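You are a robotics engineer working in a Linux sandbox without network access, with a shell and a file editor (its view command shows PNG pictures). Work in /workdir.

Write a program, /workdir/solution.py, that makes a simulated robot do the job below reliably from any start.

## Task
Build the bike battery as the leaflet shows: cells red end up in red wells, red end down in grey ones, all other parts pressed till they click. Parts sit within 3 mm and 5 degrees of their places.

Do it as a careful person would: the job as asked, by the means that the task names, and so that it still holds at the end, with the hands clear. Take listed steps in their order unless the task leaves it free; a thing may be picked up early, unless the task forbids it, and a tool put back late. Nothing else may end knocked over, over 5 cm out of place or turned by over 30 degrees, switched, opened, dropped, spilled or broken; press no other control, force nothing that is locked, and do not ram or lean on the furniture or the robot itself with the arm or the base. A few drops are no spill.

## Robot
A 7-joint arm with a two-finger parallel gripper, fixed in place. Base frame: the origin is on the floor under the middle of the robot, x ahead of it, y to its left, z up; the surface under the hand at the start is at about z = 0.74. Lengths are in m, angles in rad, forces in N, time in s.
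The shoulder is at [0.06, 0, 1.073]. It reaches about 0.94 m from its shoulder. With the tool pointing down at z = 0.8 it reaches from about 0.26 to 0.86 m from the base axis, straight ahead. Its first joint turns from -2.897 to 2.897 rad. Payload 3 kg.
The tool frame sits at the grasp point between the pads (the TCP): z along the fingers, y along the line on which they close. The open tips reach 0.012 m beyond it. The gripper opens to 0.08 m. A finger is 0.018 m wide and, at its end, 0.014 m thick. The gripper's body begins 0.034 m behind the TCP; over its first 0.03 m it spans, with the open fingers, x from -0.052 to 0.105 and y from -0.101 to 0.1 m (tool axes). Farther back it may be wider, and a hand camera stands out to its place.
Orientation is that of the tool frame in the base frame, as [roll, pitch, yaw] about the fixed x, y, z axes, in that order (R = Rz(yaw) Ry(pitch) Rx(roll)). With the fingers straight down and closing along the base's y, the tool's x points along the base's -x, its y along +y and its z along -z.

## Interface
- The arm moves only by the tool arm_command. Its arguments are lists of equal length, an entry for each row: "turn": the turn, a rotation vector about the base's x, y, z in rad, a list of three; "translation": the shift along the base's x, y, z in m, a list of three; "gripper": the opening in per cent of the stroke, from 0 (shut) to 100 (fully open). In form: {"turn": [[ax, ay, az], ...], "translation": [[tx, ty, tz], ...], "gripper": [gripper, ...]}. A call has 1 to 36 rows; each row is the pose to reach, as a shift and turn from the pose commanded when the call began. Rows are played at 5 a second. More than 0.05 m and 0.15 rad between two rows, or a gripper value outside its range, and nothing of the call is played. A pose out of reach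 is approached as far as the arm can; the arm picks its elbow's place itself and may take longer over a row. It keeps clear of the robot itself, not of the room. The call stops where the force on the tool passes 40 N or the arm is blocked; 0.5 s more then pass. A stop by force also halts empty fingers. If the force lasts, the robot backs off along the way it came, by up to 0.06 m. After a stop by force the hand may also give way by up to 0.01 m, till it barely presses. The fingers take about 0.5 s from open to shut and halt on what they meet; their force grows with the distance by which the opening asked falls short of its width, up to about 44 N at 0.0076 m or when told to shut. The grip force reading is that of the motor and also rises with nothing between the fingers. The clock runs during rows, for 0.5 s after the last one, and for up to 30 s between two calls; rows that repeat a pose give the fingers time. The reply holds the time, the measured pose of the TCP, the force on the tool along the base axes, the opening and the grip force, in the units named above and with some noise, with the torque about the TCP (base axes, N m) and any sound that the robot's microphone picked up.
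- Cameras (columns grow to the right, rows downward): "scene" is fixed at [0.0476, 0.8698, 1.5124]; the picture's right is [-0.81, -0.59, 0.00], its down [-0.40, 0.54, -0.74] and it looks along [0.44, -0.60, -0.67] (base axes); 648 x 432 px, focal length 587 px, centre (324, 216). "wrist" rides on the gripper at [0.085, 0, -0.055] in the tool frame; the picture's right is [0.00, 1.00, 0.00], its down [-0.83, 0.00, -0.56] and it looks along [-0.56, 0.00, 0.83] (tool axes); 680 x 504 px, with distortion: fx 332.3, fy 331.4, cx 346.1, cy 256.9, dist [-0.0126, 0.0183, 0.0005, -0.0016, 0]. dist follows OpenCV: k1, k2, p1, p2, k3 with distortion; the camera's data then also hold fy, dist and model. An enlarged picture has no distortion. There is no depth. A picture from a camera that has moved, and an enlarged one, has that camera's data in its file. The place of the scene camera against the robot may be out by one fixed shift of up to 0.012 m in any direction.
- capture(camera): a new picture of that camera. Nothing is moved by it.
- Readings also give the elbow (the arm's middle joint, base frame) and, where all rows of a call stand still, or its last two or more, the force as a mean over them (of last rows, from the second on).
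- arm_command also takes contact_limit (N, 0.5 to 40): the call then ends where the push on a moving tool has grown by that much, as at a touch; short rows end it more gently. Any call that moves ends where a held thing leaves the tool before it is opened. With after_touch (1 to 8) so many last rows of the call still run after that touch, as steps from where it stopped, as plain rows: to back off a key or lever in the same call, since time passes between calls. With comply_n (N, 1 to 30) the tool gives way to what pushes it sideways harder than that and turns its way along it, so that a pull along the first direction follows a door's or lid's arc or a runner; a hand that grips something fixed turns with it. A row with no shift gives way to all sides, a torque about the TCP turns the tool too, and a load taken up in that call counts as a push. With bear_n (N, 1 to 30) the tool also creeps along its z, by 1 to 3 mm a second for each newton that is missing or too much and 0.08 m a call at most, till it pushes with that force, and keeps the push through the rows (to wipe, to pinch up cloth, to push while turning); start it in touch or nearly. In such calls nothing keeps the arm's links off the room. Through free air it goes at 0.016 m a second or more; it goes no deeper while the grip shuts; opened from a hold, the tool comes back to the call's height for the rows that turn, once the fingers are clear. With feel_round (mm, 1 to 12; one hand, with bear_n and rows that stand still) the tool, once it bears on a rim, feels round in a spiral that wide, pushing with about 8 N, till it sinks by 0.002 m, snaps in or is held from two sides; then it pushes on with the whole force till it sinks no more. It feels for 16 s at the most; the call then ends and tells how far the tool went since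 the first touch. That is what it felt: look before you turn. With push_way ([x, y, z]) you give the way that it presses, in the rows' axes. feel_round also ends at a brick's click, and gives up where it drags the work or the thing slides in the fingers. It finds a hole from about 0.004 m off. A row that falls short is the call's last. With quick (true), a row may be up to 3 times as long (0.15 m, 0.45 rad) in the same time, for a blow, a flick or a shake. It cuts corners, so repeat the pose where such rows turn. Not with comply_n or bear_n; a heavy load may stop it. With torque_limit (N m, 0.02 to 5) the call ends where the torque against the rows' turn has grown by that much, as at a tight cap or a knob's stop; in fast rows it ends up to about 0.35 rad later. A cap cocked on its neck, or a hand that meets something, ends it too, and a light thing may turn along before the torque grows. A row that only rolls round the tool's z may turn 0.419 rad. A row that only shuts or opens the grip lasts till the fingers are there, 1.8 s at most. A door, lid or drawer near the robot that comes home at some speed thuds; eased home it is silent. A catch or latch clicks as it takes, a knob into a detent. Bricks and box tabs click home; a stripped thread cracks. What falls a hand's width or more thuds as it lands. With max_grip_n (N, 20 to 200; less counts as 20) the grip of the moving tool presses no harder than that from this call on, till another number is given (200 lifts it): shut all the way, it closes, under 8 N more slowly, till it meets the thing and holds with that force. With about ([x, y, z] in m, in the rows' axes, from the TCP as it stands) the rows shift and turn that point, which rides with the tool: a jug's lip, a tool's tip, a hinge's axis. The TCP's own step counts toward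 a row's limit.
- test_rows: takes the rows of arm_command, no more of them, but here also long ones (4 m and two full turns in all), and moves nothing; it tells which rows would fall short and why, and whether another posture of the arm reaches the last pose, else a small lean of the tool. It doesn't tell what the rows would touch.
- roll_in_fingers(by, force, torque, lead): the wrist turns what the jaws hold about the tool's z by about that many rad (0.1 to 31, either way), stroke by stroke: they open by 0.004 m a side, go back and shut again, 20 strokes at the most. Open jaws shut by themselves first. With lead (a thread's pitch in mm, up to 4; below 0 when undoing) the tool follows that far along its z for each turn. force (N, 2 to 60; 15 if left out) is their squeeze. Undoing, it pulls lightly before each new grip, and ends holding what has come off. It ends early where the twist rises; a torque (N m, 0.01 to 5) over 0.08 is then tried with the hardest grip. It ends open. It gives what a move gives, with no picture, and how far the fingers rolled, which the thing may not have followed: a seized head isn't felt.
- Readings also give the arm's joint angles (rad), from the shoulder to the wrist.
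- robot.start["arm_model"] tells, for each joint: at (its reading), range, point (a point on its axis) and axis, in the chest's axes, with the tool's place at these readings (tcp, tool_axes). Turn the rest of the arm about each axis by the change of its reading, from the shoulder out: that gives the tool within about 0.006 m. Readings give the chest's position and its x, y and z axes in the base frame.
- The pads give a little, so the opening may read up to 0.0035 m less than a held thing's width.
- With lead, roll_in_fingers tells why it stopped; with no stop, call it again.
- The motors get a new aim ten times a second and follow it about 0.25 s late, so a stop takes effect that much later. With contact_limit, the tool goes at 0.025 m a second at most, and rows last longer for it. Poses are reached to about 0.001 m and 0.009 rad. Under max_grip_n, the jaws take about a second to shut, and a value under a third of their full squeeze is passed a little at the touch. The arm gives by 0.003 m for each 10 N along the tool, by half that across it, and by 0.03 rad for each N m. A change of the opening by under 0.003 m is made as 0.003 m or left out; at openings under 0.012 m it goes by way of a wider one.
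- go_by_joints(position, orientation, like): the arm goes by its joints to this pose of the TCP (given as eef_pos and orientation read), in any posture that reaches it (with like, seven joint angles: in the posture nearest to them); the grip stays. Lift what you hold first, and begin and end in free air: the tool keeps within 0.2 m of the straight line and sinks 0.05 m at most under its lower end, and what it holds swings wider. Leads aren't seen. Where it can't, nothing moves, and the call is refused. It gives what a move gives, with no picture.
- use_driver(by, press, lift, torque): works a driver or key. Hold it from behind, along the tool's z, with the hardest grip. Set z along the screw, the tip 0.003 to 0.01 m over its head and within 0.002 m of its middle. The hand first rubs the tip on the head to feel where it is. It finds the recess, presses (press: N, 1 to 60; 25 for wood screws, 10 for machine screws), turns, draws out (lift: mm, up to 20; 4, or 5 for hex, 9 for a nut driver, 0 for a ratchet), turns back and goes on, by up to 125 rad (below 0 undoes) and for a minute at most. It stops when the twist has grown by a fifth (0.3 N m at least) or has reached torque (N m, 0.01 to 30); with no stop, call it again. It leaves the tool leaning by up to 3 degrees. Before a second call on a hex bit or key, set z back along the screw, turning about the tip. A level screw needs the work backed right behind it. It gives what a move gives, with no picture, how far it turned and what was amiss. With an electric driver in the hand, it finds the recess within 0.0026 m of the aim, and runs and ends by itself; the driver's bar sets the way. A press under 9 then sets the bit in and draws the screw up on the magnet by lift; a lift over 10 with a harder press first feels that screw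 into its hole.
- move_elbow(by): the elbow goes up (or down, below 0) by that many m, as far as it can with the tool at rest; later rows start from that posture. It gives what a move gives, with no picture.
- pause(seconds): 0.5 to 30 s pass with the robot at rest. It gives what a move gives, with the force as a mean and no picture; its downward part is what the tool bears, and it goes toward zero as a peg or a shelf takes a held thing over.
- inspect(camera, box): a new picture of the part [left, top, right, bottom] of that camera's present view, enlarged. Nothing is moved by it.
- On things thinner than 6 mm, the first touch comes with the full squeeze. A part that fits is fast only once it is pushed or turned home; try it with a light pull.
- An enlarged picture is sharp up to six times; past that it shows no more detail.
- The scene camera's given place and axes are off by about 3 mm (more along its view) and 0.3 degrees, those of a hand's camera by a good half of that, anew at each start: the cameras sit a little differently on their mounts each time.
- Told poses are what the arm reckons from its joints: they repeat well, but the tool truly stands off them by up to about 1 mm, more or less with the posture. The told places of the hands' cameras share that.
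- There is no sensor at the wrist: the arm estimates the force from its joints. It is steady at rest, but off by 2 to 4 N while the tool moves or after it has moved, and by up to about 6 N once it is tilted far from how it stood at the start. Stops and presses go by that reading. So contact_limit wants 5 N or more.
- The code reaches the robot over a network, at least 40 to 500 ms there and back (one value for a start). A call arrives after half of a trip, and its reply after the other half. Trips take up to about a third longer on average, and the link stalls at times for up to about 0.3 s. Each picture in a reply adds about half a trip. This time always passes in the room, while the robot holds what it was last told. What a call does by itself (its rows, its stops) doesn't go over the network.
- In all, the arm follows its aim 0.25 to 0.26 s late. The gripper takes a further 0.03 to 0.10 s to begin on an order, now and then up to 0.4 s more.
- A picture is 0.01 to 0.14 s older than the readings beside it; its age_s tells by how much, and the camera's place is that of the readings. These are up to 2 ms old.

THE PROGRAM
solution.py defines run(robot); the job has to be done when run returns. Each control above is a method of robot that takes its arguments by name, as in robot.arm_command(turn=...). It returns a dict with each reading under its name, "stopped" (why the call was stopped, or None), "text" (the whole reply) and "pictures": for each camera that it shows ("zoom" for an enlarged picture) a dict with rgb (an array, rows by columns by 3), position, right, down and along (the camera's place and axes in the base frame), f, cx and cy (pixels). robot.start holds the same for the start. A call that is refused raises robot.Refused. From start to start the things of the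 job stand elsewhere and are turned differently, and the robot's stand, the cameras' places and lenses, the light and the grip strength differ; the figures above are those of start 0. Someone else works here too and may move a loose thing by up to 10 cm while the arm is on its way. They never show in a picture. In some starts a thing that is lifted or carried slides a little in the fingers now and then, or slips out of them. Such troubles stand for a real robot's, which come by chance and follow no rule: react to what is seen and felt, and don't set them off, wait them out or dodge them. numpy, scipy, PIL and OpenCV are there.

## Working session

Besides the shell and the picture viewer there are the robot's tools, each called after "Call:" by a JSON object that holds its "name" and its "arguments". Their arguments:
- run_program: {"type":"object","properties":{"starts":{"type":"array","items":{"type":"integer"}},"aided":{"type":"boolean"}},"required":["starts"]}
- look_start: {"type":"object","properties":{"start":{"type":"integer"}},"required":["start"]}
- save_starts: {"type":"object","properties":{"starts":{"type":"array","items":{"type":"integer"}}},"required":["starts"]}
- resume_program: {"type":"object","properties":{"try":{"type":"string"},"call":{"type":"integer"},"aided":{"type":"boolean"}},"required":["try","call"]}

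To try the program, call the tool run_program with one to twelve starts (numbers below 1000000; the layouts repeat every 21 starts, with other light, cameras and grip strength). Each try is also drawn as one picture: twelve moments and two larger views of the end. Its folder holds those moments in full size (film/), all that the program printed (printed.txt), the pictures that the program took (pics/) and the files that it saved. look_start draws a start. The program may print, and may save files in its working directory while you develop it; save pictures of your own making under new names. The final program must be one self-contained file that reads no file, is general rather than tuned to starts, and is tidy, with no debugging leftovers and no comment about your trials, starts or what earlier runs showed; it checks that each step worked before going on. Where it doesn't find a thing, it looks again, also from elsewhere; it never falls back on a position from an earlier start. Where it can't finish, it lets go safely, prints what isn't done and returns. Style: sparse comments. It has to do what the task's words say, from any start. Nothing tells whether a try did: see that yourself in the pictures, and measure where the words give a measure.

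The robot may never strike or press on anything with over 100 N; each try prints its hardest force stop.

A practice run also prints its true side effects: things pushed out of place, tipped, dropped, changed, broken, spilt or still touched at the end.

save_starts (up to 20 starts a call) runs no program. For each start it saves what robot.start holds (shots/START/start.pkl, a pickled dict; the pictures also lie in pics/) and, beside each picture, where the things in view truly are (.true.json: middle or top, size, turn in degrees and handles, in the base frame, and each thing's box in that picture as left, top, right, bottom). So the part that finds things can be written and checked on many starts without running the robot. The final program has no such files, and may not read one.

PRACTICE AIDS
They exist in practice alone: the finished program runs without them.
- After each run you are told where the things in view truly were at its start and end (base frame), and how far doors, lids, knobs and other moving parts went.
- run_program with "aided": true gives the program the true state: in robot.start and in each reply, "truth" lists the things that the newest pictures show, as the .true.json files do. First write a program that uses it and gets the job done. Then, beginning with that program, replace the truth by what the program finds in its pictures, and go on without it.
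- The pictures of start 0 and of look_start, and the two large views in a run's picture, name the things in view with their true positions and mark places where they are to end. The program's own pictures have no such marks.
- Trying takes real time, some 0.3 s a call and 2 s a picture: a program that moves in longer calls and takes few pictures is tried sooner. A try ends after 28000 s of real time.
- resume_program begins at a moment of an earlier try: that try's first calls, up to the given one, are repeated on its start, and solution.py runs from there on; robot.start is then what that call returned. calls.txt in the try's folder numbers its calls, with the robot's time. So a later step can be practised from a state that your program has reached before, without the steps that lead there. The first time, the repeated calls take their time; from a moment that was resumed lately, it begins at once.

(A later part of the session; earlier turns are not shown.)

View /workdir/v/a.png

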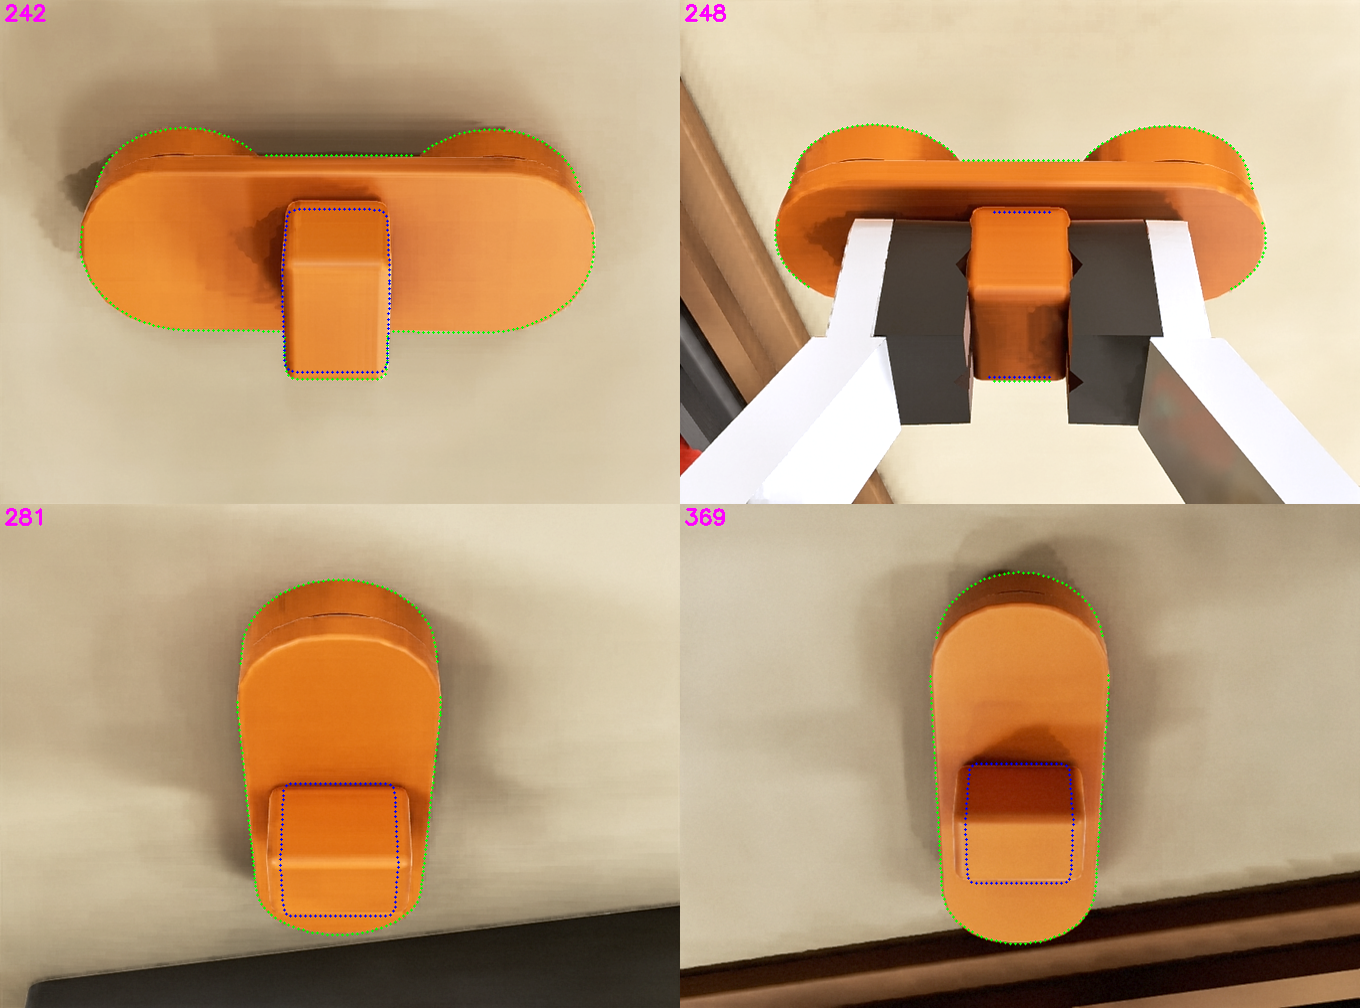

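```bash
cd /workdir; wc -l src/*.py; cat src/01_base.py src/02_vision.py src/03_body.py
```

```text
   80 src/01_base.py
  308 src/02_vision.py
  180 src/03_body.py
  117 src/04_things.py
  124 src/05_arm.py
  122 src/06_world.py
  230 src/07_find.py
  264 src/08_plan.py
  440 src/09_job.py
 1865 total
"""Builds the spare bike battery: cells, bridges, control board, fuse, socket cap and cover."""
import copy
import itertools

import cv2
import numpy as np
from scipy import ndimage
from scipy.spatial import ConvexHull
from scipy.spatial.transform import Rotation

MM = 0.001
DEG = np.pi / 180
X, Y, Z = np.eye(3)


class Trouble(Exception):
    """A step did not work out."""


# ---------------------------------------------------------------- poses

def unit(v):
    return v / np.linalg.norm(v)


def pose(R=None, p=(0, 0, 0)):
    T = np.eye(4)
    if R is not None:
        T[:3, :3] = R
    T[:3, 3] = p
    return T


def shift(*p):
    return pose(None, p[0] if len(p) == 1 else p)


def turn(vector):
    return pose(cv2.Rodrigues(np.asarray(vector, float))[0])


def turn_of(T):
    return Rotation.from_matrix(T[:3, :3]).as_rotvec()


def inv(T):
    return pose(T[:3, :3].T, -T[:3, :3].T @ T[:3, 3])


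def apply(T, points):
    return points @ T[:3, :3].T + T[:3, 3]


def frame(y, z, p=(0, 0, 0)):
    z = unit(np.asarray(z, float))
    y = unit(y - z * (y @ z))
    return pose(np.stack([np.cross(y, z), y, z], 1), p)


def heading(angle):
    return np.array([np.cos(angle), np.sin(angle), 0.0])


def apart(A, B):
    return np.linalg.norm(A[:3, 3] - B[:3, 3]), np.linalg.norm(turn_of(inv(A) @ B))


def nudged(T, x):
    """T shifted by x[:3] and turned about its own origin by x[3:], both in the outer axes."""
    return pose(turn(x[3:])[:3, :3] @ T[:3, :3], T[:3, 3] + x[:3])


def between(A, B, k):
    return nudged(A, k * np.r_[B[:3, 3] - A[:3, 3], turn_of(B @ inv(A))])


def ramp(v, low, high):
    return np.clip((v - low) / (high - low), 0, 1)


# ---------------------------------------------------------------- pictures

PLAIN = ("any", "metal")


def colour_score(rgb, name):
    """How well colours (float, 0..1) match a named colour, from 0 to 1."""
    hsv = cv2.cvtColor(np.ascontiguousarray(rgb, np.float32).reshape(-1, 1, 3), cv2.COLOR_RGB2HSV)
    h, s, v = np.moveaxis(hsv.reshape(rgb.shape), -1, 0)

    def tint(a, b, c, d, pale, full):
        hue = (h - a) % 360 + a
        return ramp(hue, a, b) * ramp(hue, d, c) * ramp(s, pale, full) * ramp(v * s, 0.035, 0.08)

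    if name == "red":
        return tint(-28, -16, 10, 16, 0.28, 0.5)
    if name == "teal":
        return tint(108, 128, 185, 200, 0.14, 0.3)
    if name == "orange":
        return np.maximum(tint(10, 16, 39, 45, 0.6, 0.75) * ramp(v, 0.2, 0.35), tint(10, 16, 32, 38, 0.42, 0.52) * ramp(v, 0.82, 0.9))
    if name == "yellow":
        return np.maximum(tint(42, 48, 66, 74, 0.35, 0.55), tint(34, 39, 66, 74, 0.75, 0.88) * ramp(v, 0.85, 0.7))
    if name == "blue":
        return tint(195, 205, 238, 250, 0.3, 0.45)
    if name == "green":
        return tint(75, 92, 146, 156, 0.25, 0.42)
    if name == "board":
        return np.maximum(tint(75, 92, 146, 156, 0.25, 0.42), ramp(v, 0.3, 0.18))
    if name == "wood":
        return tint(20, 26, 40, 45, 0.33, 0.44) * ramp(s, 0.8, 0.7)
    if name == "table":
        beige = ramp(h, 15, 28) * ramp(h, 75, 62) * ramp(s, 0.04, 0.08) * ramp(v, 0.4, 0.55)
        return np.maximum(beige, ramp(v, 0.88, 0.96)) * ramp(s, 0.42, 0.32)
    if name == "paper":
        return 1 - ramp(h, 15, 28) * ramp(h, 75, 62) * ramp(s, 0.075, 0.125) * ramp(v, 0.3, 0.45)
    if name == "dark":
        return ramp(v * s, 0.17, 0.11) * ramp(v, 0.72, 0.55) * (1 - ramp(s, 0.2, 0.3) * ramp(v, 0.16, 0.28))
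    if name in ("white", "label"):
        return ramp(s, 0.125, 0.075) * ramp(v, 0.5, 0.65)
    return np.ones_like(v)


def balance(rgb):
    """Gains that take the colour cast out of a picture, judged by the beige table."""
    h, s, v = cv2.cvtColor(rgb / np.float32(255), cv2.COLOR_RGB2HSV).reshape(-1, 3).T
    table = (h > 25) & (h < 70) & (s > 0.07) & (s < 0.48) & (v > np.median(v) * 0.9)
    if table.mean() < 0.05:
        return np.ones(3)
    gains = np.array([1.064, 1, 0.862]) / np.median(rgb.reshape(-1, 3)[table], 0)
    return gains / gains.min()


class View:
    """A picture, freed of distortion, with its camera: `given` is that camera's pose as it came, `T` as corrected."""

    def __init__(self, picture, gains=np.ones(3)):
        rgb = picture["rgb"]
        self.size = np.array(rgb.shape[1::-1])
        self.f = np.array([picture["f"], picture.get("fy", picture["f"])])
        self.c = np.array([picture["cx"], picture["cy"]]) - 0.5
        self.K = np.array([[self.f[0], 0, self.c[0]], [0, self.f[1], self.c[1]], [0, 0, 1]])
        self.border = 0
        if np.any(picture.get("dist", 0)):
            maps = cv2.initUndistortRectifyMap(self.K, np.array(picture["dist"]), None, self.K, rgb.shape[1::-1], cv2.CV_32FC1)
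            rgb = cv2.remap(rgb, *maps, cv2.INTER_CUBIC, borderMode=cv2.BORDER_REPLICATE)
            self.border = 12
        self.rgb = np.minimum(rgb * np.float32(gains / 255), 1)
        self.T = self.given = frame(np.array(picture["down"]), picture["along"], picture["position"])
        self.hidden = []
        self.scores = {}

    def project(self, points, T=None):
        T = self.T if T is None else T
        P = (points - T[:3, 3]) @ T[:3, :3]
        return P[..., :2] / np.maximum(P[..., 2:], 1e-3) * self.f + self.c

    def depth(self, points):
        return (points - self.T[:3, 3]) @ self.T[:3, 2]

    def on_level(self, pixels, z):
        rays = np.c_[(np.asarray(pixels) - self.c) / self.f, np.ones(len(pixels))] @ self.T[:3, :3].T
        return self.T[:3, 3] + rays * ((z - self.T[2, 3]) / np.minimum(rays[:, 2], -1e-3))[:, None]

    def inside(self, pixels, border=0):
        return np.all((pixels >= self.border + border) & (pixels <= self.size - 1 - self.border - border), -1)

    def at(self, pixels):
        u, v = np.clip(pixels.round(), 0, self.size - 1).astype(int).T
        return self.rgb[v, u]

    def strips(self, pixels, normals, offsets):
        along = np.c_[-normals[:, 1], normals[:, 0]]
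        grids = [((pixels + side * along)[:, None] + offsets[:, None] * normals[:, None]).astype(np.float32) for side in (-1, 0, 1)]
        return sum(cv2.remap(self.rgb, g[..., 0], g[..., 1], cv2.INTER_LINEAR, borderMode=cv2.BORDER_REPLICATE) for g in grids) / 3

    def mask(self, clouds):
        """The pixels that convex bodies, given by their corners, take up."""
        mask = np.zeros(self.size[::-1], np.uint8)
        for points in clouds:
            depth = self.depth(points) - 0.01
            front, behind = np.flatnonzero(depth > 0), np.flatnonzero(depth <= 0)
            i, j = np.repeat(front, len(behind)), np.tile(behind, len(front))
            cut = points[i] + (points[j] - points[i]) * (depth[i] / (depth[i] - depth[j]))[:, None]
            if len(front):
                cv2.fillConvexPoly(mask, cv2.convexHull(self.project(np.vstack([points[front], cut])).astype(np.int32)), 1)
        return mask

    def silhouette(self, shapes):
        return self.mask(apply(T, solid.points) for solids, T in shapes for solid in solids)

    def free(self, others=()):
        """The pixels that neither the fingers nor the other things take up."""
        mask = np.pad(np.ones(self.size[::-1] - 2 * self.border, np.uint8), self.border)
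        return cv2.erode(mask & (1 - self.silhouette(self.hidden)), np.ones((9, 9), np.uint8)) & (1 - self.silhouette(others))

    def score(self, name):
        if name not in self.scores:
            self.scores[name] = (255 * colour_score(self.rgb, name)).astype(np.uint8)
        return self.scores[name]


class Solid:
    """A convex piece of a thing, in the thing's own axes."""

    def __init__(self, points, colour=None):
        self.points = np.asarray(points, float)
        self.colour = colour
        self.planes = np.unique(ConvexHull(self.points).equations.round(7), axis=0)
        self.middle = self.points.mean(0)
        self.radius = np.linalg.norm(self.points - self.middle, axis=1).max()

    def depth(self, points):
        return -(points @ self.planes[:, :3].T + self.planes[:, 3]).max(-1)

    def cuts(self, eye, points, grow):
        """Where the lines from the eye (0) through the points (1) enter the piece; inf if they miss it."""
        rays = points - eye
        entry = np.full(len(points), np.inf)
        to = self.middle - eye
        near = to @ to - (rays @ to) ** 2 / (rays * rays).sum(1) < (self.radius + 2 * abs(grow)) ** 2
        if near.any():
            gap = self.planes[:, :3] @ eye + self.planes[:, 3] - grow
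            slope = rays[near] @ self.planes[:, :3].T
            t = -gap / np.where(np.abs(slope) < 1e-12, 1e-12, slope)
            first = np.where(slope < 0, t, -np.inf).max(1)
            last = np.where(slope >= 0, t, np.inf).min(1)
            entry[near] = np.where((first < last) & (last > 0), first, np.inf)
        return entry


def block(size, at=(0, 0, 0), colour=None, rounded=0.0):
    corners = np.array(list(itertools.product((-1, 1), repeat=3)))
    ball = np.array([unit(np.array(v, float)) for v in itertools.product((0, 1, 2), repeat=3) if max(v) == 2])
    inner = np.array(size) / 2 - rounded
    points = corners[:, None] * (inner + rounded * ball) if rounded else corners * inner
    return Solid((points.reshape(-1, 3) + at) * MM, colour)


def drum(profile, centres=((0, 0),), colour=None):
    """Rings of (diameter, height) round one or more upright axes."""
    a = np.arange(40) * np.pi / 20
    rings = [np.c_[x + d / 2 * np.cos(a), y + d / 2 * np.sin(a), z + 0 * a] for d, z in profile for x, y in centres]
    return Solid(np.vstack(rings) * MM, colour)


def outline(view, solids, T, others, spacing):
    """Visible points on the outlines of the coloured pieces: places in the thing's axes, image normals, pieces."""
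    eye = apply(inv(T), view.T[:3, 3])
    found = []
    for k, solid in enumerate(solids):
        world = apply(T, solid.points)
        if solid.colour is None or view.depth(world).min() < 0.02:
            continue
        pixels = view.project(world)
        ring = cv2.convexHull(pixels.astype(np.float32), returnPoints=False)[:, 0]
        a, b = ring, np.roll(ring, -1)
        side = pixels[b] - pixels[a]
        length = np.linalg.norm(side, axis=1) + 1e-9
        ends = np.cumsum(length)
        at = np.arange(spacing / 2, ends[-1], max(spacing, ends[-1] / 400))
        i = np.searchsorted(ends, at)
        t = (1 - (ends[i] - at) / length[i])[:, None]
        points = solid.points[a[i]] * (1 - t) + solid.points[b[i]] * t
        normals = np.c_[side[i, 1], -side[i, 0]] / length[i, None]
        normals *= np.sign((normals * (pixels[a[i]] - pixels.mean(0))).sum(1))[:, None]
        keep = view.inside(view.project(apply(T, points)), 4)
        for j, other in enumerate(solids):
            if j != k and keep.any():
                same = other.colour == solid.colour != "rim"
                keep &= other.cuts(eye, points, 0.3 * MM if same else -0.3 * MM) > (1e6 if same else 0.999)
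        found.append((points[keep], normals[keep], np.full(keep.sum(), k)))
    if not found:
        return np.zeros((0, 3)), np.zeros((0, 2)), np.zeros(0, int)
    points, normals, piece = (np.concatenate(f) for f in zip(*found))
    keep = ~covered(view, apply(T, points), others)
    return points[keep], normals[keep], piece[keep]


def covered(view, points, others=()):
    """Which points lie behind the fingers or behind other things, given as (pieces, pose)."""
    hidden = np.zeros(len(points), bool)
    for solids, T in itertools.chain(view.hidden, others):
        back = inv(T)
        eye, local = apply(back, view.T[:3, 3]), apply(back, points)
        for solid in solids:
            hidden |= solid.cuts(eye, local, 0.6 * MM) < 0.995
    return hidden


def find_edges(view, pixels, normals, colours, reach):
    """Looks along the normals for the step out of each piece's colour. Gives offsets in pixels and weights."""
    step = max(0.5, reach / 24)
    n = int(np.ceil(reach / step))
    pad = int(np.ceil(2.5 / step)) + 1
    t = np.arange(-n - pad, n + pad + 1) * step
    strips = view.strips(pixels, normals, t)
    match = np.zeros(strips.shape[:2])
    for name in set(colours):
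        match[colours == name] = colour_score(strips[colours == name], name)
    slope = ndimage.gaussian_filter1d(strips, max(1, 0.8 / step), axis=1, order=1, mode="nearest") / step
    strength = np.linalg.norm(slope, axis=2)
    inner, outer = match[:, :-2 * pad], match[:, 2 * pad:]
    middle = strength[:, pad:-pad]
    peak = (middle >= strength[:, pad - 1:-pad - 1]) & (middle >= strength[:, pad + 1:len(t) - pad + 1])
    change = np.where(np.isin(colours, PLAIN + ("label",))[:, None], 1, np.maximum(inner - outer, 0))
    merit = peak * change * middle / (middle + 0.03 / max(1, step))
    return summit(strength, merit, t, pad, reach, 0.1, 0.45)


def find_ridges(view, pixels, normals, reach, width):
    """Looks along the normals for a thin bright line. Gives offsets in pixels and weights."""
    step = max(0.5, width / 4)
    n, pad = int(np.ceil(reach / step)), int(np.ceil(1.2 * width / step)) + 1
    t = np.arange(-n - pad, n + pad + 1) * step
    light = ndimage.gaussian_filter1d(view.strips(pixels, normals, t).mean(2), 0.3 * width / step, axis=1, mode="nearest")
    middle = light[:, pad:-pad]
    merit = (middle - np.maximum(light[:, :-2 * pad], light[:, 2 * pad:])) / (middle + 0.1)
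    peak = (middle >= light[:, pad - 1:-pad - 1]) & (middle >= light[:, pad + 1:len(t) - pad + 1])
    return summit(light, np.maximum(merit, 0) * peak, t, pad, reach, 0.04, 0.2)


def summit(strength, merit, t, pad, reach, low, high):
    best = (merit * np.exp(-0.7 * (t[pad:-pad] / reach) ** 2)).argmax(1)
    rows = np.arange(len(best))
    a, b, c = (strength[rows, best + pad + k] for k in (-1, 0, 1))
    offset = t[best + pad] + (t[1] - t[0]) * np.clip(0.5 * (a - c) / np.minimum(a - 2 * b + c, -1e-9), -1, 1)
    return offset, ramp(merit[rows, best], low, high)


def measure(view, solids, T, others, reach):
    """Edge points of a thing in one view: places, normals, measured positions along them, weights, m per pixel."""
    scale = max(view.depth(T[:3, 3]), 0.03) / view.f[0]
    points, normals, piece = outline(view, solids, T, others, max(2.5, 0.5 * MM / scale))
    if not len(points):
        return None
    pixels = view.project(apply(T, points))
    colours = np.array([s.colour or "" for s in solids])[piece]
    offset, weight = find_edges(view, pixels, normals, colours, max(reach / scale, 2))
    rims = colours == "rim"
    if rims.any():
        offset[rims], weight[rims] = find_ridges(view, pixels[rims], normals[rims], max(reach / scale, 2), max(1.1 * MM / scale, 1.5))
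    return points, normals, (pixels * normals).sum(1) + offset, weight, scale


def solve(misses, weights, slack, start, width):
    """Robust least squares over x; slack is the spread expected of each entry of start + x."""
    x = np.zeros(len(slack))
    r0 = misses(x)
    free = np.flatnonzero(slack)
    J = np.stack([(misses(np.eye(len(x))[k] * 1e-5) - r0) / 1e-5 for k in free], 1)
    prior = (width / slack[free]) ** 2
    for k in (3, 2, 1.4, 1, 1, 1):
        w = weights / (1 + ((r0 + J @ x[free]) / (k * width)) ** 2) ** 2
        x[free] = -np.linalg.solve((J.T * w) @ J + np.diag(prior), (J.T * w) @ r0 + prior * start[free])
    return x, r0 + J @ x[free]


def fit(views, solids, T, slack, reaches, others=(), hand=None):
    """Moves T till the thing's outline lies on the edges seen. Also gives the share of it that does.

    A thing in the hand moves in the hand's axes, and its edges that run across the picture count most.
    """
    total = np.zeros(6)
    share = 0.0
    axes = shift(T[:3, 3]) if hand is None else hand
    local = inv(axes) @ T

    def moved(x):
        return axes @ shift(total[:3] + x[:3]) @ turn(total[3:] + x[3:]) @ local

    for reach in reaches:
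        seen = [(v, m) for v in views for m in [measure(v, solids, T, others, reach)] if m]
        if not seen or sum(m[3].sum() for _, m in seen) < 6:
            return T, 0.0

        def misses(x):
            return np.concatenate([((v.project(apply(moved(x), m[0])) * m[1]).sum(1) - m[2]) * m[4] for v, m in seen])

        weights = np.concatenate([m[3] for _, m in seen])
        pixel = np.concatenate([np.full(len(m[3]), m[4]) for _, m in seen])
        x, left = solve(misses, weights * min(1, 25 * len(seen) / weights.sum()), np.asarray(slack, float), total,
                        max(reach / 4, 0.6 * pixel.mean()))
        T, total = moved(x), total + x
        counts = None if hand is None else np.concatenate([0.1 + m[1][:, 1] ** 2 for _, m in seen])
        share = np.average((weights > 0.2) & (np.abs(left) < 0.4 * MM + 1.2 * pixel), weights=counts)
    return T, share


# ---------------------------------------------------------------- the robot's body

class Boxes:
    """Turned boxes, each with the margin that it wants round it."""

    def __init__(self, middle, axes, half, margin):
        self.middle, self.axes, self.half, self.margin = middle, axes, half, margin

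    @staticmethod
    def spanning(*spans, margin=0.0):
        """From (x0, x1, y0, y1, z0, z1) in mm."""
        s = np.array(spans, float).reshape(-1, 3, 2) * MM
        return Boxes(s.mean(2), np.tile(np.eye(3), (len(s), 1, 1)), np.abs(s[..., 1] - s[..., 0]) / 2,
                     np.full(len(s), margin * MM))

    @staticmethod
    def join(many):
        many = list(many) or [Boxes.spanning()]
        return Boxes(*(np.concatenate([getattr(b, k) for b in many]) for k in ("middle", "axes", "half", "margin")))

    def some(self, which):
        return Boxes(self.middle[which], self.axes[which], self.half[which], self.margin[which])

    def at(self, poses):
        T = np.reshape(poses, (-1, 4, 4))
        middle = np.einsum("nij,kj->nki", T[:, :3, :3], self.middle) + T[:, None, :3, 3]
        return Boxes(middle.reshape(-1, 3), (T[:, None, :3, :3] @ self.axes).reshape(-1, 3, 3),
                     np.tile(self.half, (len(T), 1)), np.tile(self.margin, len(T)))

    def corners(self):
        signs = np.array(list(itertools.product((-1, 1), repeat=3)))
        return self.middle[:, None] + (signs * self.half[:, None]) @ self.axes.swapaxes(1, 2)

    def lowest(self):
        return self.middle[:, 2] - (np.abs(self.axes[:, 2]) * self.half).sum(1)

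    def highest(self):
        return self.middle[:, 2] + (np.abs(self.axes[:, 2]) * self.half).sum(1)

    def distance(self, points):
        local = np.einsum("nkj,kji->nki", points[:, None] - self.middle, self.axes)
        return np.linalg.norm(np.maximum(np.abs(local) - self.half, 0), axis=2)

    def gaps(self, other, enough=0.04):
        """For each box, a lower bound of its distance from the other boxes, less the margins."""
        result = np.full(len(self.middle), enough)
        margins = self.margin[:, None] + other.margin
        bound = other.distance(self.middle) - np.linalg.norm(self.half, axis=1)[:, None] - margins
        i, j = np.nonzero(bound < enough)
        if len(i):
            a, b = self.axes[i].swapaxes(1, 2), other.axes[j].swapaxes(1, 2)
            ways = np.concatenate([a, b, np.cross(a[:, :, None], b[:, None]).reshape(-1, 9, 3)], 1)
            length = np.linalg.norm(ways, axis=2)
            gap = (np.abs(ways @ (self.middle[i] - other.middle[j])[..., None])
                   - np.abs(ways @ self.axes[i]) @ self.half[i, :, None]
                   - np.abs(ways @ other.axes[j]) @ other.half[j, :, None])[..., 0]
            gap = np.where(length > 1e-3, gap / np.maximum(length, 1e-3), -1).max(1)
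            np.minimum.at(result, i, gap - margins[i, j])
        return result


STROKE = 0.08
MOUNT = frame(np.array([-0.827, 0, -0.562]), [-0.562, 0, 0.827], [0.085, 0, -0.055])
PALM = Boxes.join([
    Boxes.spanning((-22, 22, -102, 102, -65, -35), (-32, 32, -102, 102, -105, -65), (-53, -20, -15, 15, -85, -46),
                   (30, 80, -6, 6, -102, -70), margin=3),
    Boxes.spanning((-14, 14, -15, 15, -28, 1), margin=3).at(MOUNT @ shift(0, 0, 0.002)),
    Boxes.spanning((-47, 47, -47, 47, -160, -100), (-36, 36, -105, 105, -160, -105), margin=5)])
WRIST = Boxes.spanning((-140, 20, -50, 50, -85, 55), (-50, 52, -50, 50, -30, 30), margin=8)
FOREARM = Boxes.spanning((-55, 55, -60, 130, -200, 25), (-28, 28, -60, 130, 25, 55), (-60, 60, -60, 60, -420, -200), margin=10)


def finger_boxes(low, high=None):
    """The room that the fingers take at an opening, or between two openings."""
    a, b = low / 2 / MM, (low if high is None else high) / 2 / MM
    steps = ((7.5, 0, 15, -8, 12), (9.5, 0, 15, -8, 9.5), (10.5, 3, 21, -16, -8), (12, 8, 27, -36, -16))
    return Boxes.spanning(*[(-x, x, s * (a + y0), s * (b + y1), z0, z1) for s in (-1, 1) for x, y0, y1, z0, z1 in steps],
                          margin=0.5)


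def finger_solids(opening):
    w = opening / 2 / MM
    tip = [(x, y, z) for x in (-10, 10) for y in (-1.5, 16) for z in (-9, 11.5)]
    shank = [(x, y, z) for x in (-12, 12) for y, z in ((6, -8), (16, -8), (28, -24), (28, -40), (10, -40), (10, -24))]
    return [Solid((np.array(p) + (0, w, 0)) * (1, s, 1) * MM) for s in (-1, 1) for p in (tip, shank)]


def spins(axis, angles):
    i, j = (axis + 1) % 3, (axis + 2) % 3
    R = np.zeros(np.shape(angles) + (3, 3))
    R[..., axis, axis] = 1
    R[..., i, i] = R[..., j, j] = np.cos(angles)
    R[..., j, i] = np.sin(angles)
    R[..., i, j] = -R[..., j, i]
    return R


class Kinematics:
    """Forward and inverse kinematics of the arm, with its lengths taken from the robot's own model."""

    def __init__(self, start):
        model = start["arm_model"]
        self.low, self.high = np.array(model["range"]).T
        T, points = np.eye(4), []
        for at, point, axis in zip(model["at"], np.array(model["point"]), np.array(model["axis"])):
            points.append(apply(T, point))
            T = T @ shift(point) @ turn(-at * unit(axis)) @ shift(-point)
        flat = np.array([1, 0, 1])
        self.shoulder = points[0] + np.round(start["chest position"], 3)
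        self.upper = (points[3] - points[1]) * flat
        self.fore = (points[5] - points[3]) * flat
        self.hand = (apply(T, np.array(model["tcp"])) - points[5]) * flat

    def frames(self, q):
        """Poses of the forearm, the wrist and the tool."""
        q = np.reshape(q, (-1, 7))
        R3 = spins(2, q[:, 0]) @ spins(1, q[:, 1]) @ spins(2, q[:, 2])
        R4 = R3 @ spins(1, q[:, 3])
        R5 = R4 @ spins(2, q[:, 4])
        R6 = R5 @ spins(1, q[:, 5])
        wrist = self.shoulder + R3 @ self.upper + R4 @ self.fore
        out = np.tile(np.eye(4), (3, len(q), 1, 1))
        out[:, :, :3, :3] = R5, R6, R6 @ spins(2, q[:, 6])
        out[:, :, :3, 3] = wrist, wrist, wrist + R6 @ self.hand
        return out

    def postures(self, T, q7):
        """The postures for these angles of the last joint, each with the number of its angle."""
        R6 = T[..., :3, :3] @ spins(2, -q7)
        back = self.shoulder - T[..., :3, 3] + R6 @ self.hand
        a, b = np.linalg.norm(self.upper), np.linalg.norm(self.fore)
        bend = ((back * back).sum(1) - a * a - b * b) / (2 * a * b)
        straight = np.arctan2(*self.upper[[0, 2]]) - np.arctan2(*self.fore[[0, 2]])
        q4 = straight + np.arccos(np.clip(bend, -1, 1))
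        v4 = -(spins(1, -q4) @ self.upper + self.fore)
        v6 = np.einsum("nji,nj->ni", R6, back)
        ratio = v4[:, 2] / np.hypot(v6[:, 0], v6[:, 2])
        ok = (np.abs(bend) < 0.992) & (np.abs(ratio) < 1)
        R6, q4, q7, v4, v6, ratio = (np.concatenate([v[ok]] * 2) for v in (R6, q4, q7, v4, v6, ratio))
        q6 = np.repeat([1, -1], ok.sum()) * np.arccos(ratio) - np.arctan2(v6[:, 0], v6[:, 2])
        v5 = np.einsum("nij,nj->ni", spins(1, q6), v6)
        q5 = np.arctan2(v4[:, 1], v4[:, 0]) - np.arctan2(v5[:, 1], v5[:, 0])
        R3 = R6 @ spins(1, -q6) @ spins(2, -q5) @ spins(1, -q4)
        q = np.concatenate([np.stack([np.arctan2(s * R3[:, 1, 2], s * R3[:, 0, 2]), s * np.arccos(R3[:, 2, 2].clip(-1, 1)),
                                      np.arctan2(s * R3[:, 2, 1], -s * R3[:, 2, 0]), q4, q5, q6, q7], 1) for s in (1, -1)])
        centre = (self.low + self.high) / 2
        q = (q - centre + np.pi) % (2 * np.pi) + centre - np.pi
        fits = np.all((q > self.low + 0.07) & (q < self.high - 0.07), 1) & (np.abs(q[:, 2]) < 1.5)
        return q[fits], np.tile(np.flatnonzero(ok), 4)[fits]

    def strain(self, q):
        """How awkward postures are: elbow swung aside, joints near their stops, arm stretched."""
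        room = np.minimum(q - self.low, self.high - q)
        return (0.5 * q[..., 2] ** 2 + 0.05 * q[..., 4] ** 2 + (ramp(room, 0.4, 0.0) ** 2).sum(-1)
                + 1.5 * ramp(q[..., 3], 1.2, 0.5) ** 2)

    def solve(self, T, near=None):
        """The easiest posture for a pose, or the one nearest to a given posture. None if there is none."""
        def cost(q):
            return self.strain(q) if near is None else ((q - near) ** 2).sum(1) + 0.1 * self.strain(q)

        q = self.postures(T, np.arange(self.low[6], self.high[6], 0.04))[0]
        if not len(q):
            return None
        q = np.vstack([q, self.postures(T, q[cost(q).argmin(), 6] + np.linspace(-0.04, 0.04, 21))[0]])
        return q[cost(q).argmin()]

    def solve_all(self, poses):
        """Roughly the easiest posture for each pose; nan where there is none."""
        angles = np.arange(self.low[6], self.high[6], 0.08)
        best = np.full((len(poses), 7), np.nan)
        for first in range(0, len(poses), 500):
            some = poses[first:first + 500]
            q, number = self.postures(np.repeat(some, len(angles), 0), np.tile(angles, len(some)))
            order = np.argsort(self.strain(q))
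            found, place = np.unique(number[order] // len(angles), return_index=True)
            best[first + found] = q[order[place]]
        return best
```

```bash
cd /workdir; cat src/04_things.py src/05_arm.py
```

```text
# ---------------------------------------------------------------- the things (sizes in mm)

class Kind:
    """A sort of thing: its shape, and the ways in which it can lie as (turn in degrees, height of what it lies on)."""

    def __init__(self, name, solids, boxes, rests=(((0, 0, 0), 0),), round_=False, stable=1):
        self.name, self.solids, self.boxes, self.round = name, solids, boxes, round_
        self.points = np.vstack([s.points for s in solids])
        self.middle = (self.points.min(0) + self.points.max(0)) / 2
        self.radius = np.linalg.norm(self.points - self.middle, axis=1).max()
        self.grain = max(3 * MM, self.radius / 18)
        self.rests = [self.resting(turn(np.array(vector) * DEG), height * MM) for vector, height in rests]
        self.stable = self.rests[:stable]
        self.marks = {}
        chance = np.random.default_rng(0)
        for solid in solids:
            if solid.colour not in (None, "any"):
                points = solid.middle + 0.85 * (chance.uniform(solid.points.min(0), solid.points.max(0), (200, 3)) - solid.middle)
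                points = points[solid.depth(points) > 0][:30]
                self.marks[solid.colour] = np.vstack([self.marks.get(solid.colour, points[:0]), points])

    def resting(self, R, height=0.0):
        """The pose, turned by R, in which it lies at that height with its middle over the origin."""
        return shift(*-apply(R, self.middle)[:2], height - apply(R, self.points)[:, 2].min()) @ R


def cover_shell():
    points = block((71.9, 166.7, 100), (0, 0, 39.9), rounded=5.5).points
    points[:, 2] = np.maximum(points[:, 2], 0)
    return Solid(points, "dark")


# The case's axes: x across, y towards the charging socket, z up from the table.
BENCH = (-0.207, -0.687, 0), (0.52, 0.66, 0.1)
WELLS = [((2 * row - 1) * 19, (column - 2) * 26, (row + column) % 2 == 0) for column in range(5) for row in (1, 0)]
CASE = Kind("case",
            [drum([(24.06, 21), (24.06, 38)], [(x, y)], "red" if red else None) for x, y, red in WELLS]
            + [block((57, 17.5, 16), (0, -79, 20))],
            Boxes.spanning((-62, 62, -150, 126, 0, 4), (-50, 50, -138, 114, 0, 11), (-33, 33, -92, 68, 0, 19),
                           (-31, 31, -64, 64, 0, 38), (-29, 29, -88, -70, 0, 28), (-17, 17, -121, -109, 0, 28),
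                           (-7, 7, 84, 98, 0, 24)))
RIMS = [Solid(s.points) for s in CASE.solids] + [drum([(22.85, 37.95), (22.85, 38)], [(x, y)], "rim") for x, y, _ in WELLS]
LANDMARKS = RIMS[:10] + RIMS[11:] + [block((57.1, 17.1, 16.2), (0, -78.95, 20.1), "white"), block((124, 277.3, 3.6), (0, -11.45, 1.8), "any"),
                                    block((100, 252, 11), (0, -12, 5.5)), block((34, 12, 16), (0, -115, 20))]
CELL = Kind("cell",
            [drum([(15.8, -32.4), (18.1, -31.3), (18.1, 18.2)], colour="teal"),
             drum([(18.3, 18.2), (18.3, 30.7), (15.8, 31.9)], colour="red"),
             drum([(14.3, -32.5), (14.3, -32.2)], colour="any"), drum([(7.9, 31.7), (7.9, 32.5)], colour="any")],
            Boxes.spanning((-9, 9, -5.5, 5.5, -32.5, 32.5), (-5.5, 5.5, -9, 9, -32.5, 32.5)),
            [((0, a, 0), h) for a, h in ((0, 0), (90, 0), (180, 0), (0, 4), (180, 4), (52, 0), (70, 0), (110, 0), (128, 0),
                                         (90, 12), (90, 24))], True, 3)
BRIDGE = Kind("bridge",
              [drum([(24.7, 0), (24.7, 6.2)], [(0, y)], "orange") for y in (-19, 19)]
              + [drum([(24.7, 6.2), (24.7, 9.3), (23.9, 9.7)], [(0, -19), (0, 19)], "orange"),
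                 block((14.5, 11.9, 14), (0, 0, 16.5), "orange", 1.2)],
              Boxes.spanning((-12, 12, -26, 26, 0, 9.5), (-8, 8, -31, 31, 0, 9.5), (-7, 7, -6, 6, 9.5, 23.5)),
              [((0, 0, 0), 0), ((0, 90, 0), 0), ((180, 0, 0), 0), ((152, 0, 0), 0), ((0, 110, 0), 0), ((0, 0, 0), 12)], stable=2)
BOARD = Kind("control board",
             [block((1.5, 50, 42), (0, 0, 34.9), "board"), block((10, 50, 14), (0, 0, 7), "board")]
             + [block((4.25, 47.9, 18.9), (x, 0, 45.4), "any", 0.4) for x in (-2.87, 2.87)],
             Boxes.spanning((-5, 5, -25, 25, 0, 56)), [((0, 0, 0), 0), ((0, 90, 0), 0)], stable=2)
FUSE = Kind("fuse",
            [block((9, 29.2, 21), (0, 0, 10.5), "yellow", 1.2)] + [block((1, 8, 12.5), (0, y, -6.25), "metal") for y in (-8, 8)],
            Boxes.spanning((-4.5, 4.5, -14.6, 14.6, 0, 21), (-0.5, 0.5, -12, 12, -12.5, 0)),
            [((0, 90, 0), 0), ((90, 0, 0), 0), ((0, 180, 0), 0), ((0, 0, 0), 8), ((0, 90, 0), 12)])
CAP = Kind("socket cap", [drum([(19.9, 0), (19.9, 16.3), (17.5, 17.6)], colour="blue")],
           Boxes.spanning((-10, 10, -6, 6, 0, 17.6), (-6, 6, -10, 10, 0, 17.6)),
           [((0, 0, 0), 0), ((0, 90, 0), 0), ((0, 0, 0), 12)], True, 2)
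COVER = Kind("cover",
             [cover_shell(), block((11.5, 70, 20), (0, 0, 96), "dark", 2), block((0.4, 109.9, 34), (-36.1, 0, 47.4), "label")],
             Boxes.spanning((-36, 36, -83.5, 83.5, 0, 90), (-6, 6, -35, 35, 90, 106)),
             [((0, 0, 0), 0), ((0, 90, 0), 0), ((0, -90, 0), 0)], stable=2)
TRAY = Kind("tray", [block((84, 232, 24), (0, 0, 12), "white")], Boxes.spanning((-42, 42, -116, 116, 0, 24), margin=0.5))
STAND = Kind("board stand", [block((107, 70, 8), (0, 0, 4), "wood")],
             Boxes.spanning((-53.5, 53.5, -35, 35, 0, 8), (19.5, 43.5, -32, 32, 8, 22), (-43.5, -19.5, -32, 32, 8, 22)))
LEAFLET = Kind("leaflet", [block((2, 420, 306), (1, 0, 153), "paper")], Boxes.spanning((0, 150, -210, 210, -60, 306), margin=6),
               [((0, 27.3, 0), 1)])
FURNITURE = (LEAFLET, TRAY, STAND)
SOCKETS = {(CELL, TRAY): 4, (BOARD, STAND): 8, (FUSE, STAND): 8}


class Place:
    """Where a part belongs, with the heights over that where it hovers, enters its seat and is surely inside."""

    def __init__(self, name, kind, T, lift, entry, play):
        self.name, self.kind, self.T = name, kind, T
        self.lift, self.entry, self.play = lift * MM, entry * MM, play * MM
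        self.thing = None


def places(case):
    """The leaflet's steps, each with its places."""
    def at(x, y, z, R=turn(Z * np.pi / 2)):
        return case @ shift(np.array([x, y, z]) * MM) @ R

    return [[Place("a cell, red end up", CELL, at(x, y, 46), 70, 26, 12) for x, y, red in WELLS if red],
            [Place("a cell, red end down", CELL, at(x, y, 46, turn(X * np.pi)), 70, 26, 12) for x, y, red in WELLS if not red],
            [Place("a bridge", BRIDGE, at(0, y, 73.2), 25, 6, 3.3) for x, y, _ in WELLS if x > 0],
            [Place("the control board", BOARD, at(0, -79, 14), 30, 14, 7)],
            [Place("the fuse", FUSE, at(0, -115, 28), 25, 12.5, 7.5)],
            [Place("the socket cap", CAP, at(0, 91, 13), 25, 11, 4.5)],
            [Place("the cover", COVER, at(0, -12, 13.6, np.eye(4)), 92, 80, 3.5)]]


class Thing:
    def __init__(self, kind, T):
        self.kind, self.T = kind, T
        self.placed = False
        self.level = False

    def boxes(self):
        return self.kind.boxes.at(self.T)

    def middle(self):
        return apply(self.T, self.kind.middle)


# ---------------------------------------------------------------- moving and looking

class Arm:
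    """The robot's controls, in terms of poses."""

    def __init__(self, robot):
        self.robot = robot
        self.kin = Kinematics(robot.start)
        self.correction = np.eye(4)
        self.skews, self.learning = [], True
        self.clicks = 0
        self.gains = None
        self.lens = View(robot.start["pictures"]["wrist"])
        self.read(robot.start)
        self.aim = self.T
        self.opening = STROKE

    def read(self, reply):
        self.reply = reply
        self.T = pose(Rotation.from_euler("xyz", reply["orientation"]).as_matrix(), reply["eef_pos"])
        self.q = np.array(reply["joint angles"])
        self.width = reply["gripper_width"]
        self.force = np.array(reply.get("mean force", reply["wrist_force"]))
        self.stopped = reply["stopped"]
        self.clicks += any(sound in reply["text"].partition("heard:")[2] for sound in ("snap", "click"))

    def rows(self, poses):
        return dict(translation=[(T[:3, 3] - self.aim[:3, 3]).tolist() for T in poses],
                    turn=[turn_of(T @ inv(self.aim)).tolist() for T in poses],
                    gripper=[float(np.clip(100 * self.opening / STROKE, 0, 100))] * len(poses))

    def play(self, poses, loaded=False, **options):
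        """Runs through the poses. False if the arm was stopped or fell short."""
        while poses:
            count = 1
            while count < min(36, len(poses)) and apart(self.aim, poses[count])[1] < 2.6:
                count += 1
            chunk, poses = poses[:count], poses[count:]
            self.read(self.robot.arm_command(**self.rows(chunk), **options))
            off, turned = apart(self.T, chunk[-1])
            if self.stopped or not loaded and (off > 3 * MM or turned > 2 * DEG):
                self.aim = self.T
                return False
            self.aim = chunk[-1]
        return True

    def straight(self, T, step=0.03, hold=0, **options):
        far, turned = apart(self.aim, T)
        count = int(max(1, np.ceil(far / step), np.ceil(turned / 0.12)))
        return self.play([between(self.aim, T, (i + 1) / count) for i in range(count)] + [T] * hold, **options)

    def settle(self, T):
        """Takes out what the arm falls short of a pose by."""
        for _ in range(2):
            far, turned = apart(self.T, T)
            if far < 0.4 * MM and turned < 0.3 * DEG:
                break
            self.aim = self.T
            self.play([between(self.T, T, 0.7)])
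        self.aim = self.T

    def along(self, path, step=0.04):
        """Follows a densely sampled path, easing in and out."""
        cost = np.cumsum([0] + [max(far / step, turned / 0.13) for far, turned in map(apart, path, path[1:])])
        count = int(np.ceil(cost[-1])) + 2
        pace = np.minimum(np.minimum(np.arange(count), np.arange(count)[::-1]) + 1, 2)
        marks = np.interp(np.cumsum(pace) / pace.sum() * cost[-1], cost, np.arange(len(path)))
        first = np.minimum(marks.astype(int), len(path) - 2)
        return self.play([between(path[i], path[i + 1], m - i) for i, m in zip(first, marks)])

    def by_joints(self, T, q):
        try:
            self.read(self.robot.go_by_joints(position=T[:3, 3].tolist(), like=q.tolist(),
                                              orientation=Rotation.from_matrix(T[:3, :3]).as_euler("xyz").tolist()))
        except self.robot.Refused:
            return False
        far, turned = apart(self.T, T)
        there = far < 3 * MM and turned < 2 * DEG
        self.aim = T if there else self.T
        return there and not self.stopped

    def set_opening(self, opening, rows=2):
        self.opening = opening
        return self.play([self.aim] * rows, loaded=True)

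    def view(self, picture):
        """The camera's given pose differs from the tool's reading by a fixed skew, which is taken out."""
        if self.gains is None:
            self.gains = balance(picture["rgb"])
        view = View(picture, self.gains)
        if self.learning:
            seat = self.T @ MOUNT
            self.skews.append(np.r_[seat[:3, 3] - view.given[:3, 3], turn_of(seat @ inv(view.given))])
        view.width = self.width
        return self.corrected(view)

    def corrected(self, view):
        view.told = nudged(view.given, np.mean(self.skews, 0))
        view.T, view.hand = view.told @ self.correction, view.told @ inv(MOUNT)
        view.hidden = [(finger_solids(view.width), view.hand)]
        return view

    def capture(self):
        return self.view(self.robot.capture(camera="wrist")["pictures"]["wrist"])

    def camera(self, T):
        """The view that the wrist camera would have with the tool at T, without its picture."""
        view = copy.copy(self.lens)
        view.T = T @ MOUNT @ self.correction
        view.hidden = [(finger_solids(self.width), T)]
        return view

    def zoom(self, points, border=0.015):
        """An enlarged picture of the given points and a border round them."""
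        camera = self.camera(self.T)
        pixels = camera.project(points)
        low, high = pixels.min(0), pixels.max(0)
        room = high - low + 2 * border * camera.f[0] / max(camera.depth(points).mean(), 0.05)
        half = np.clip((room / camera.size).max(), 0.2, 1) * camera.size / 2
        middle = np.clip((low + high) / 2, half, camera.size - half)
        box = np.clip(np.r_[middle - half, middle + half].round(), 0, np.tile(camera.size, 2))
        return self.view(self.robot.inspect(camera="wrist", box=[int(b) for b in box])["pictures"]["zoom"])
```

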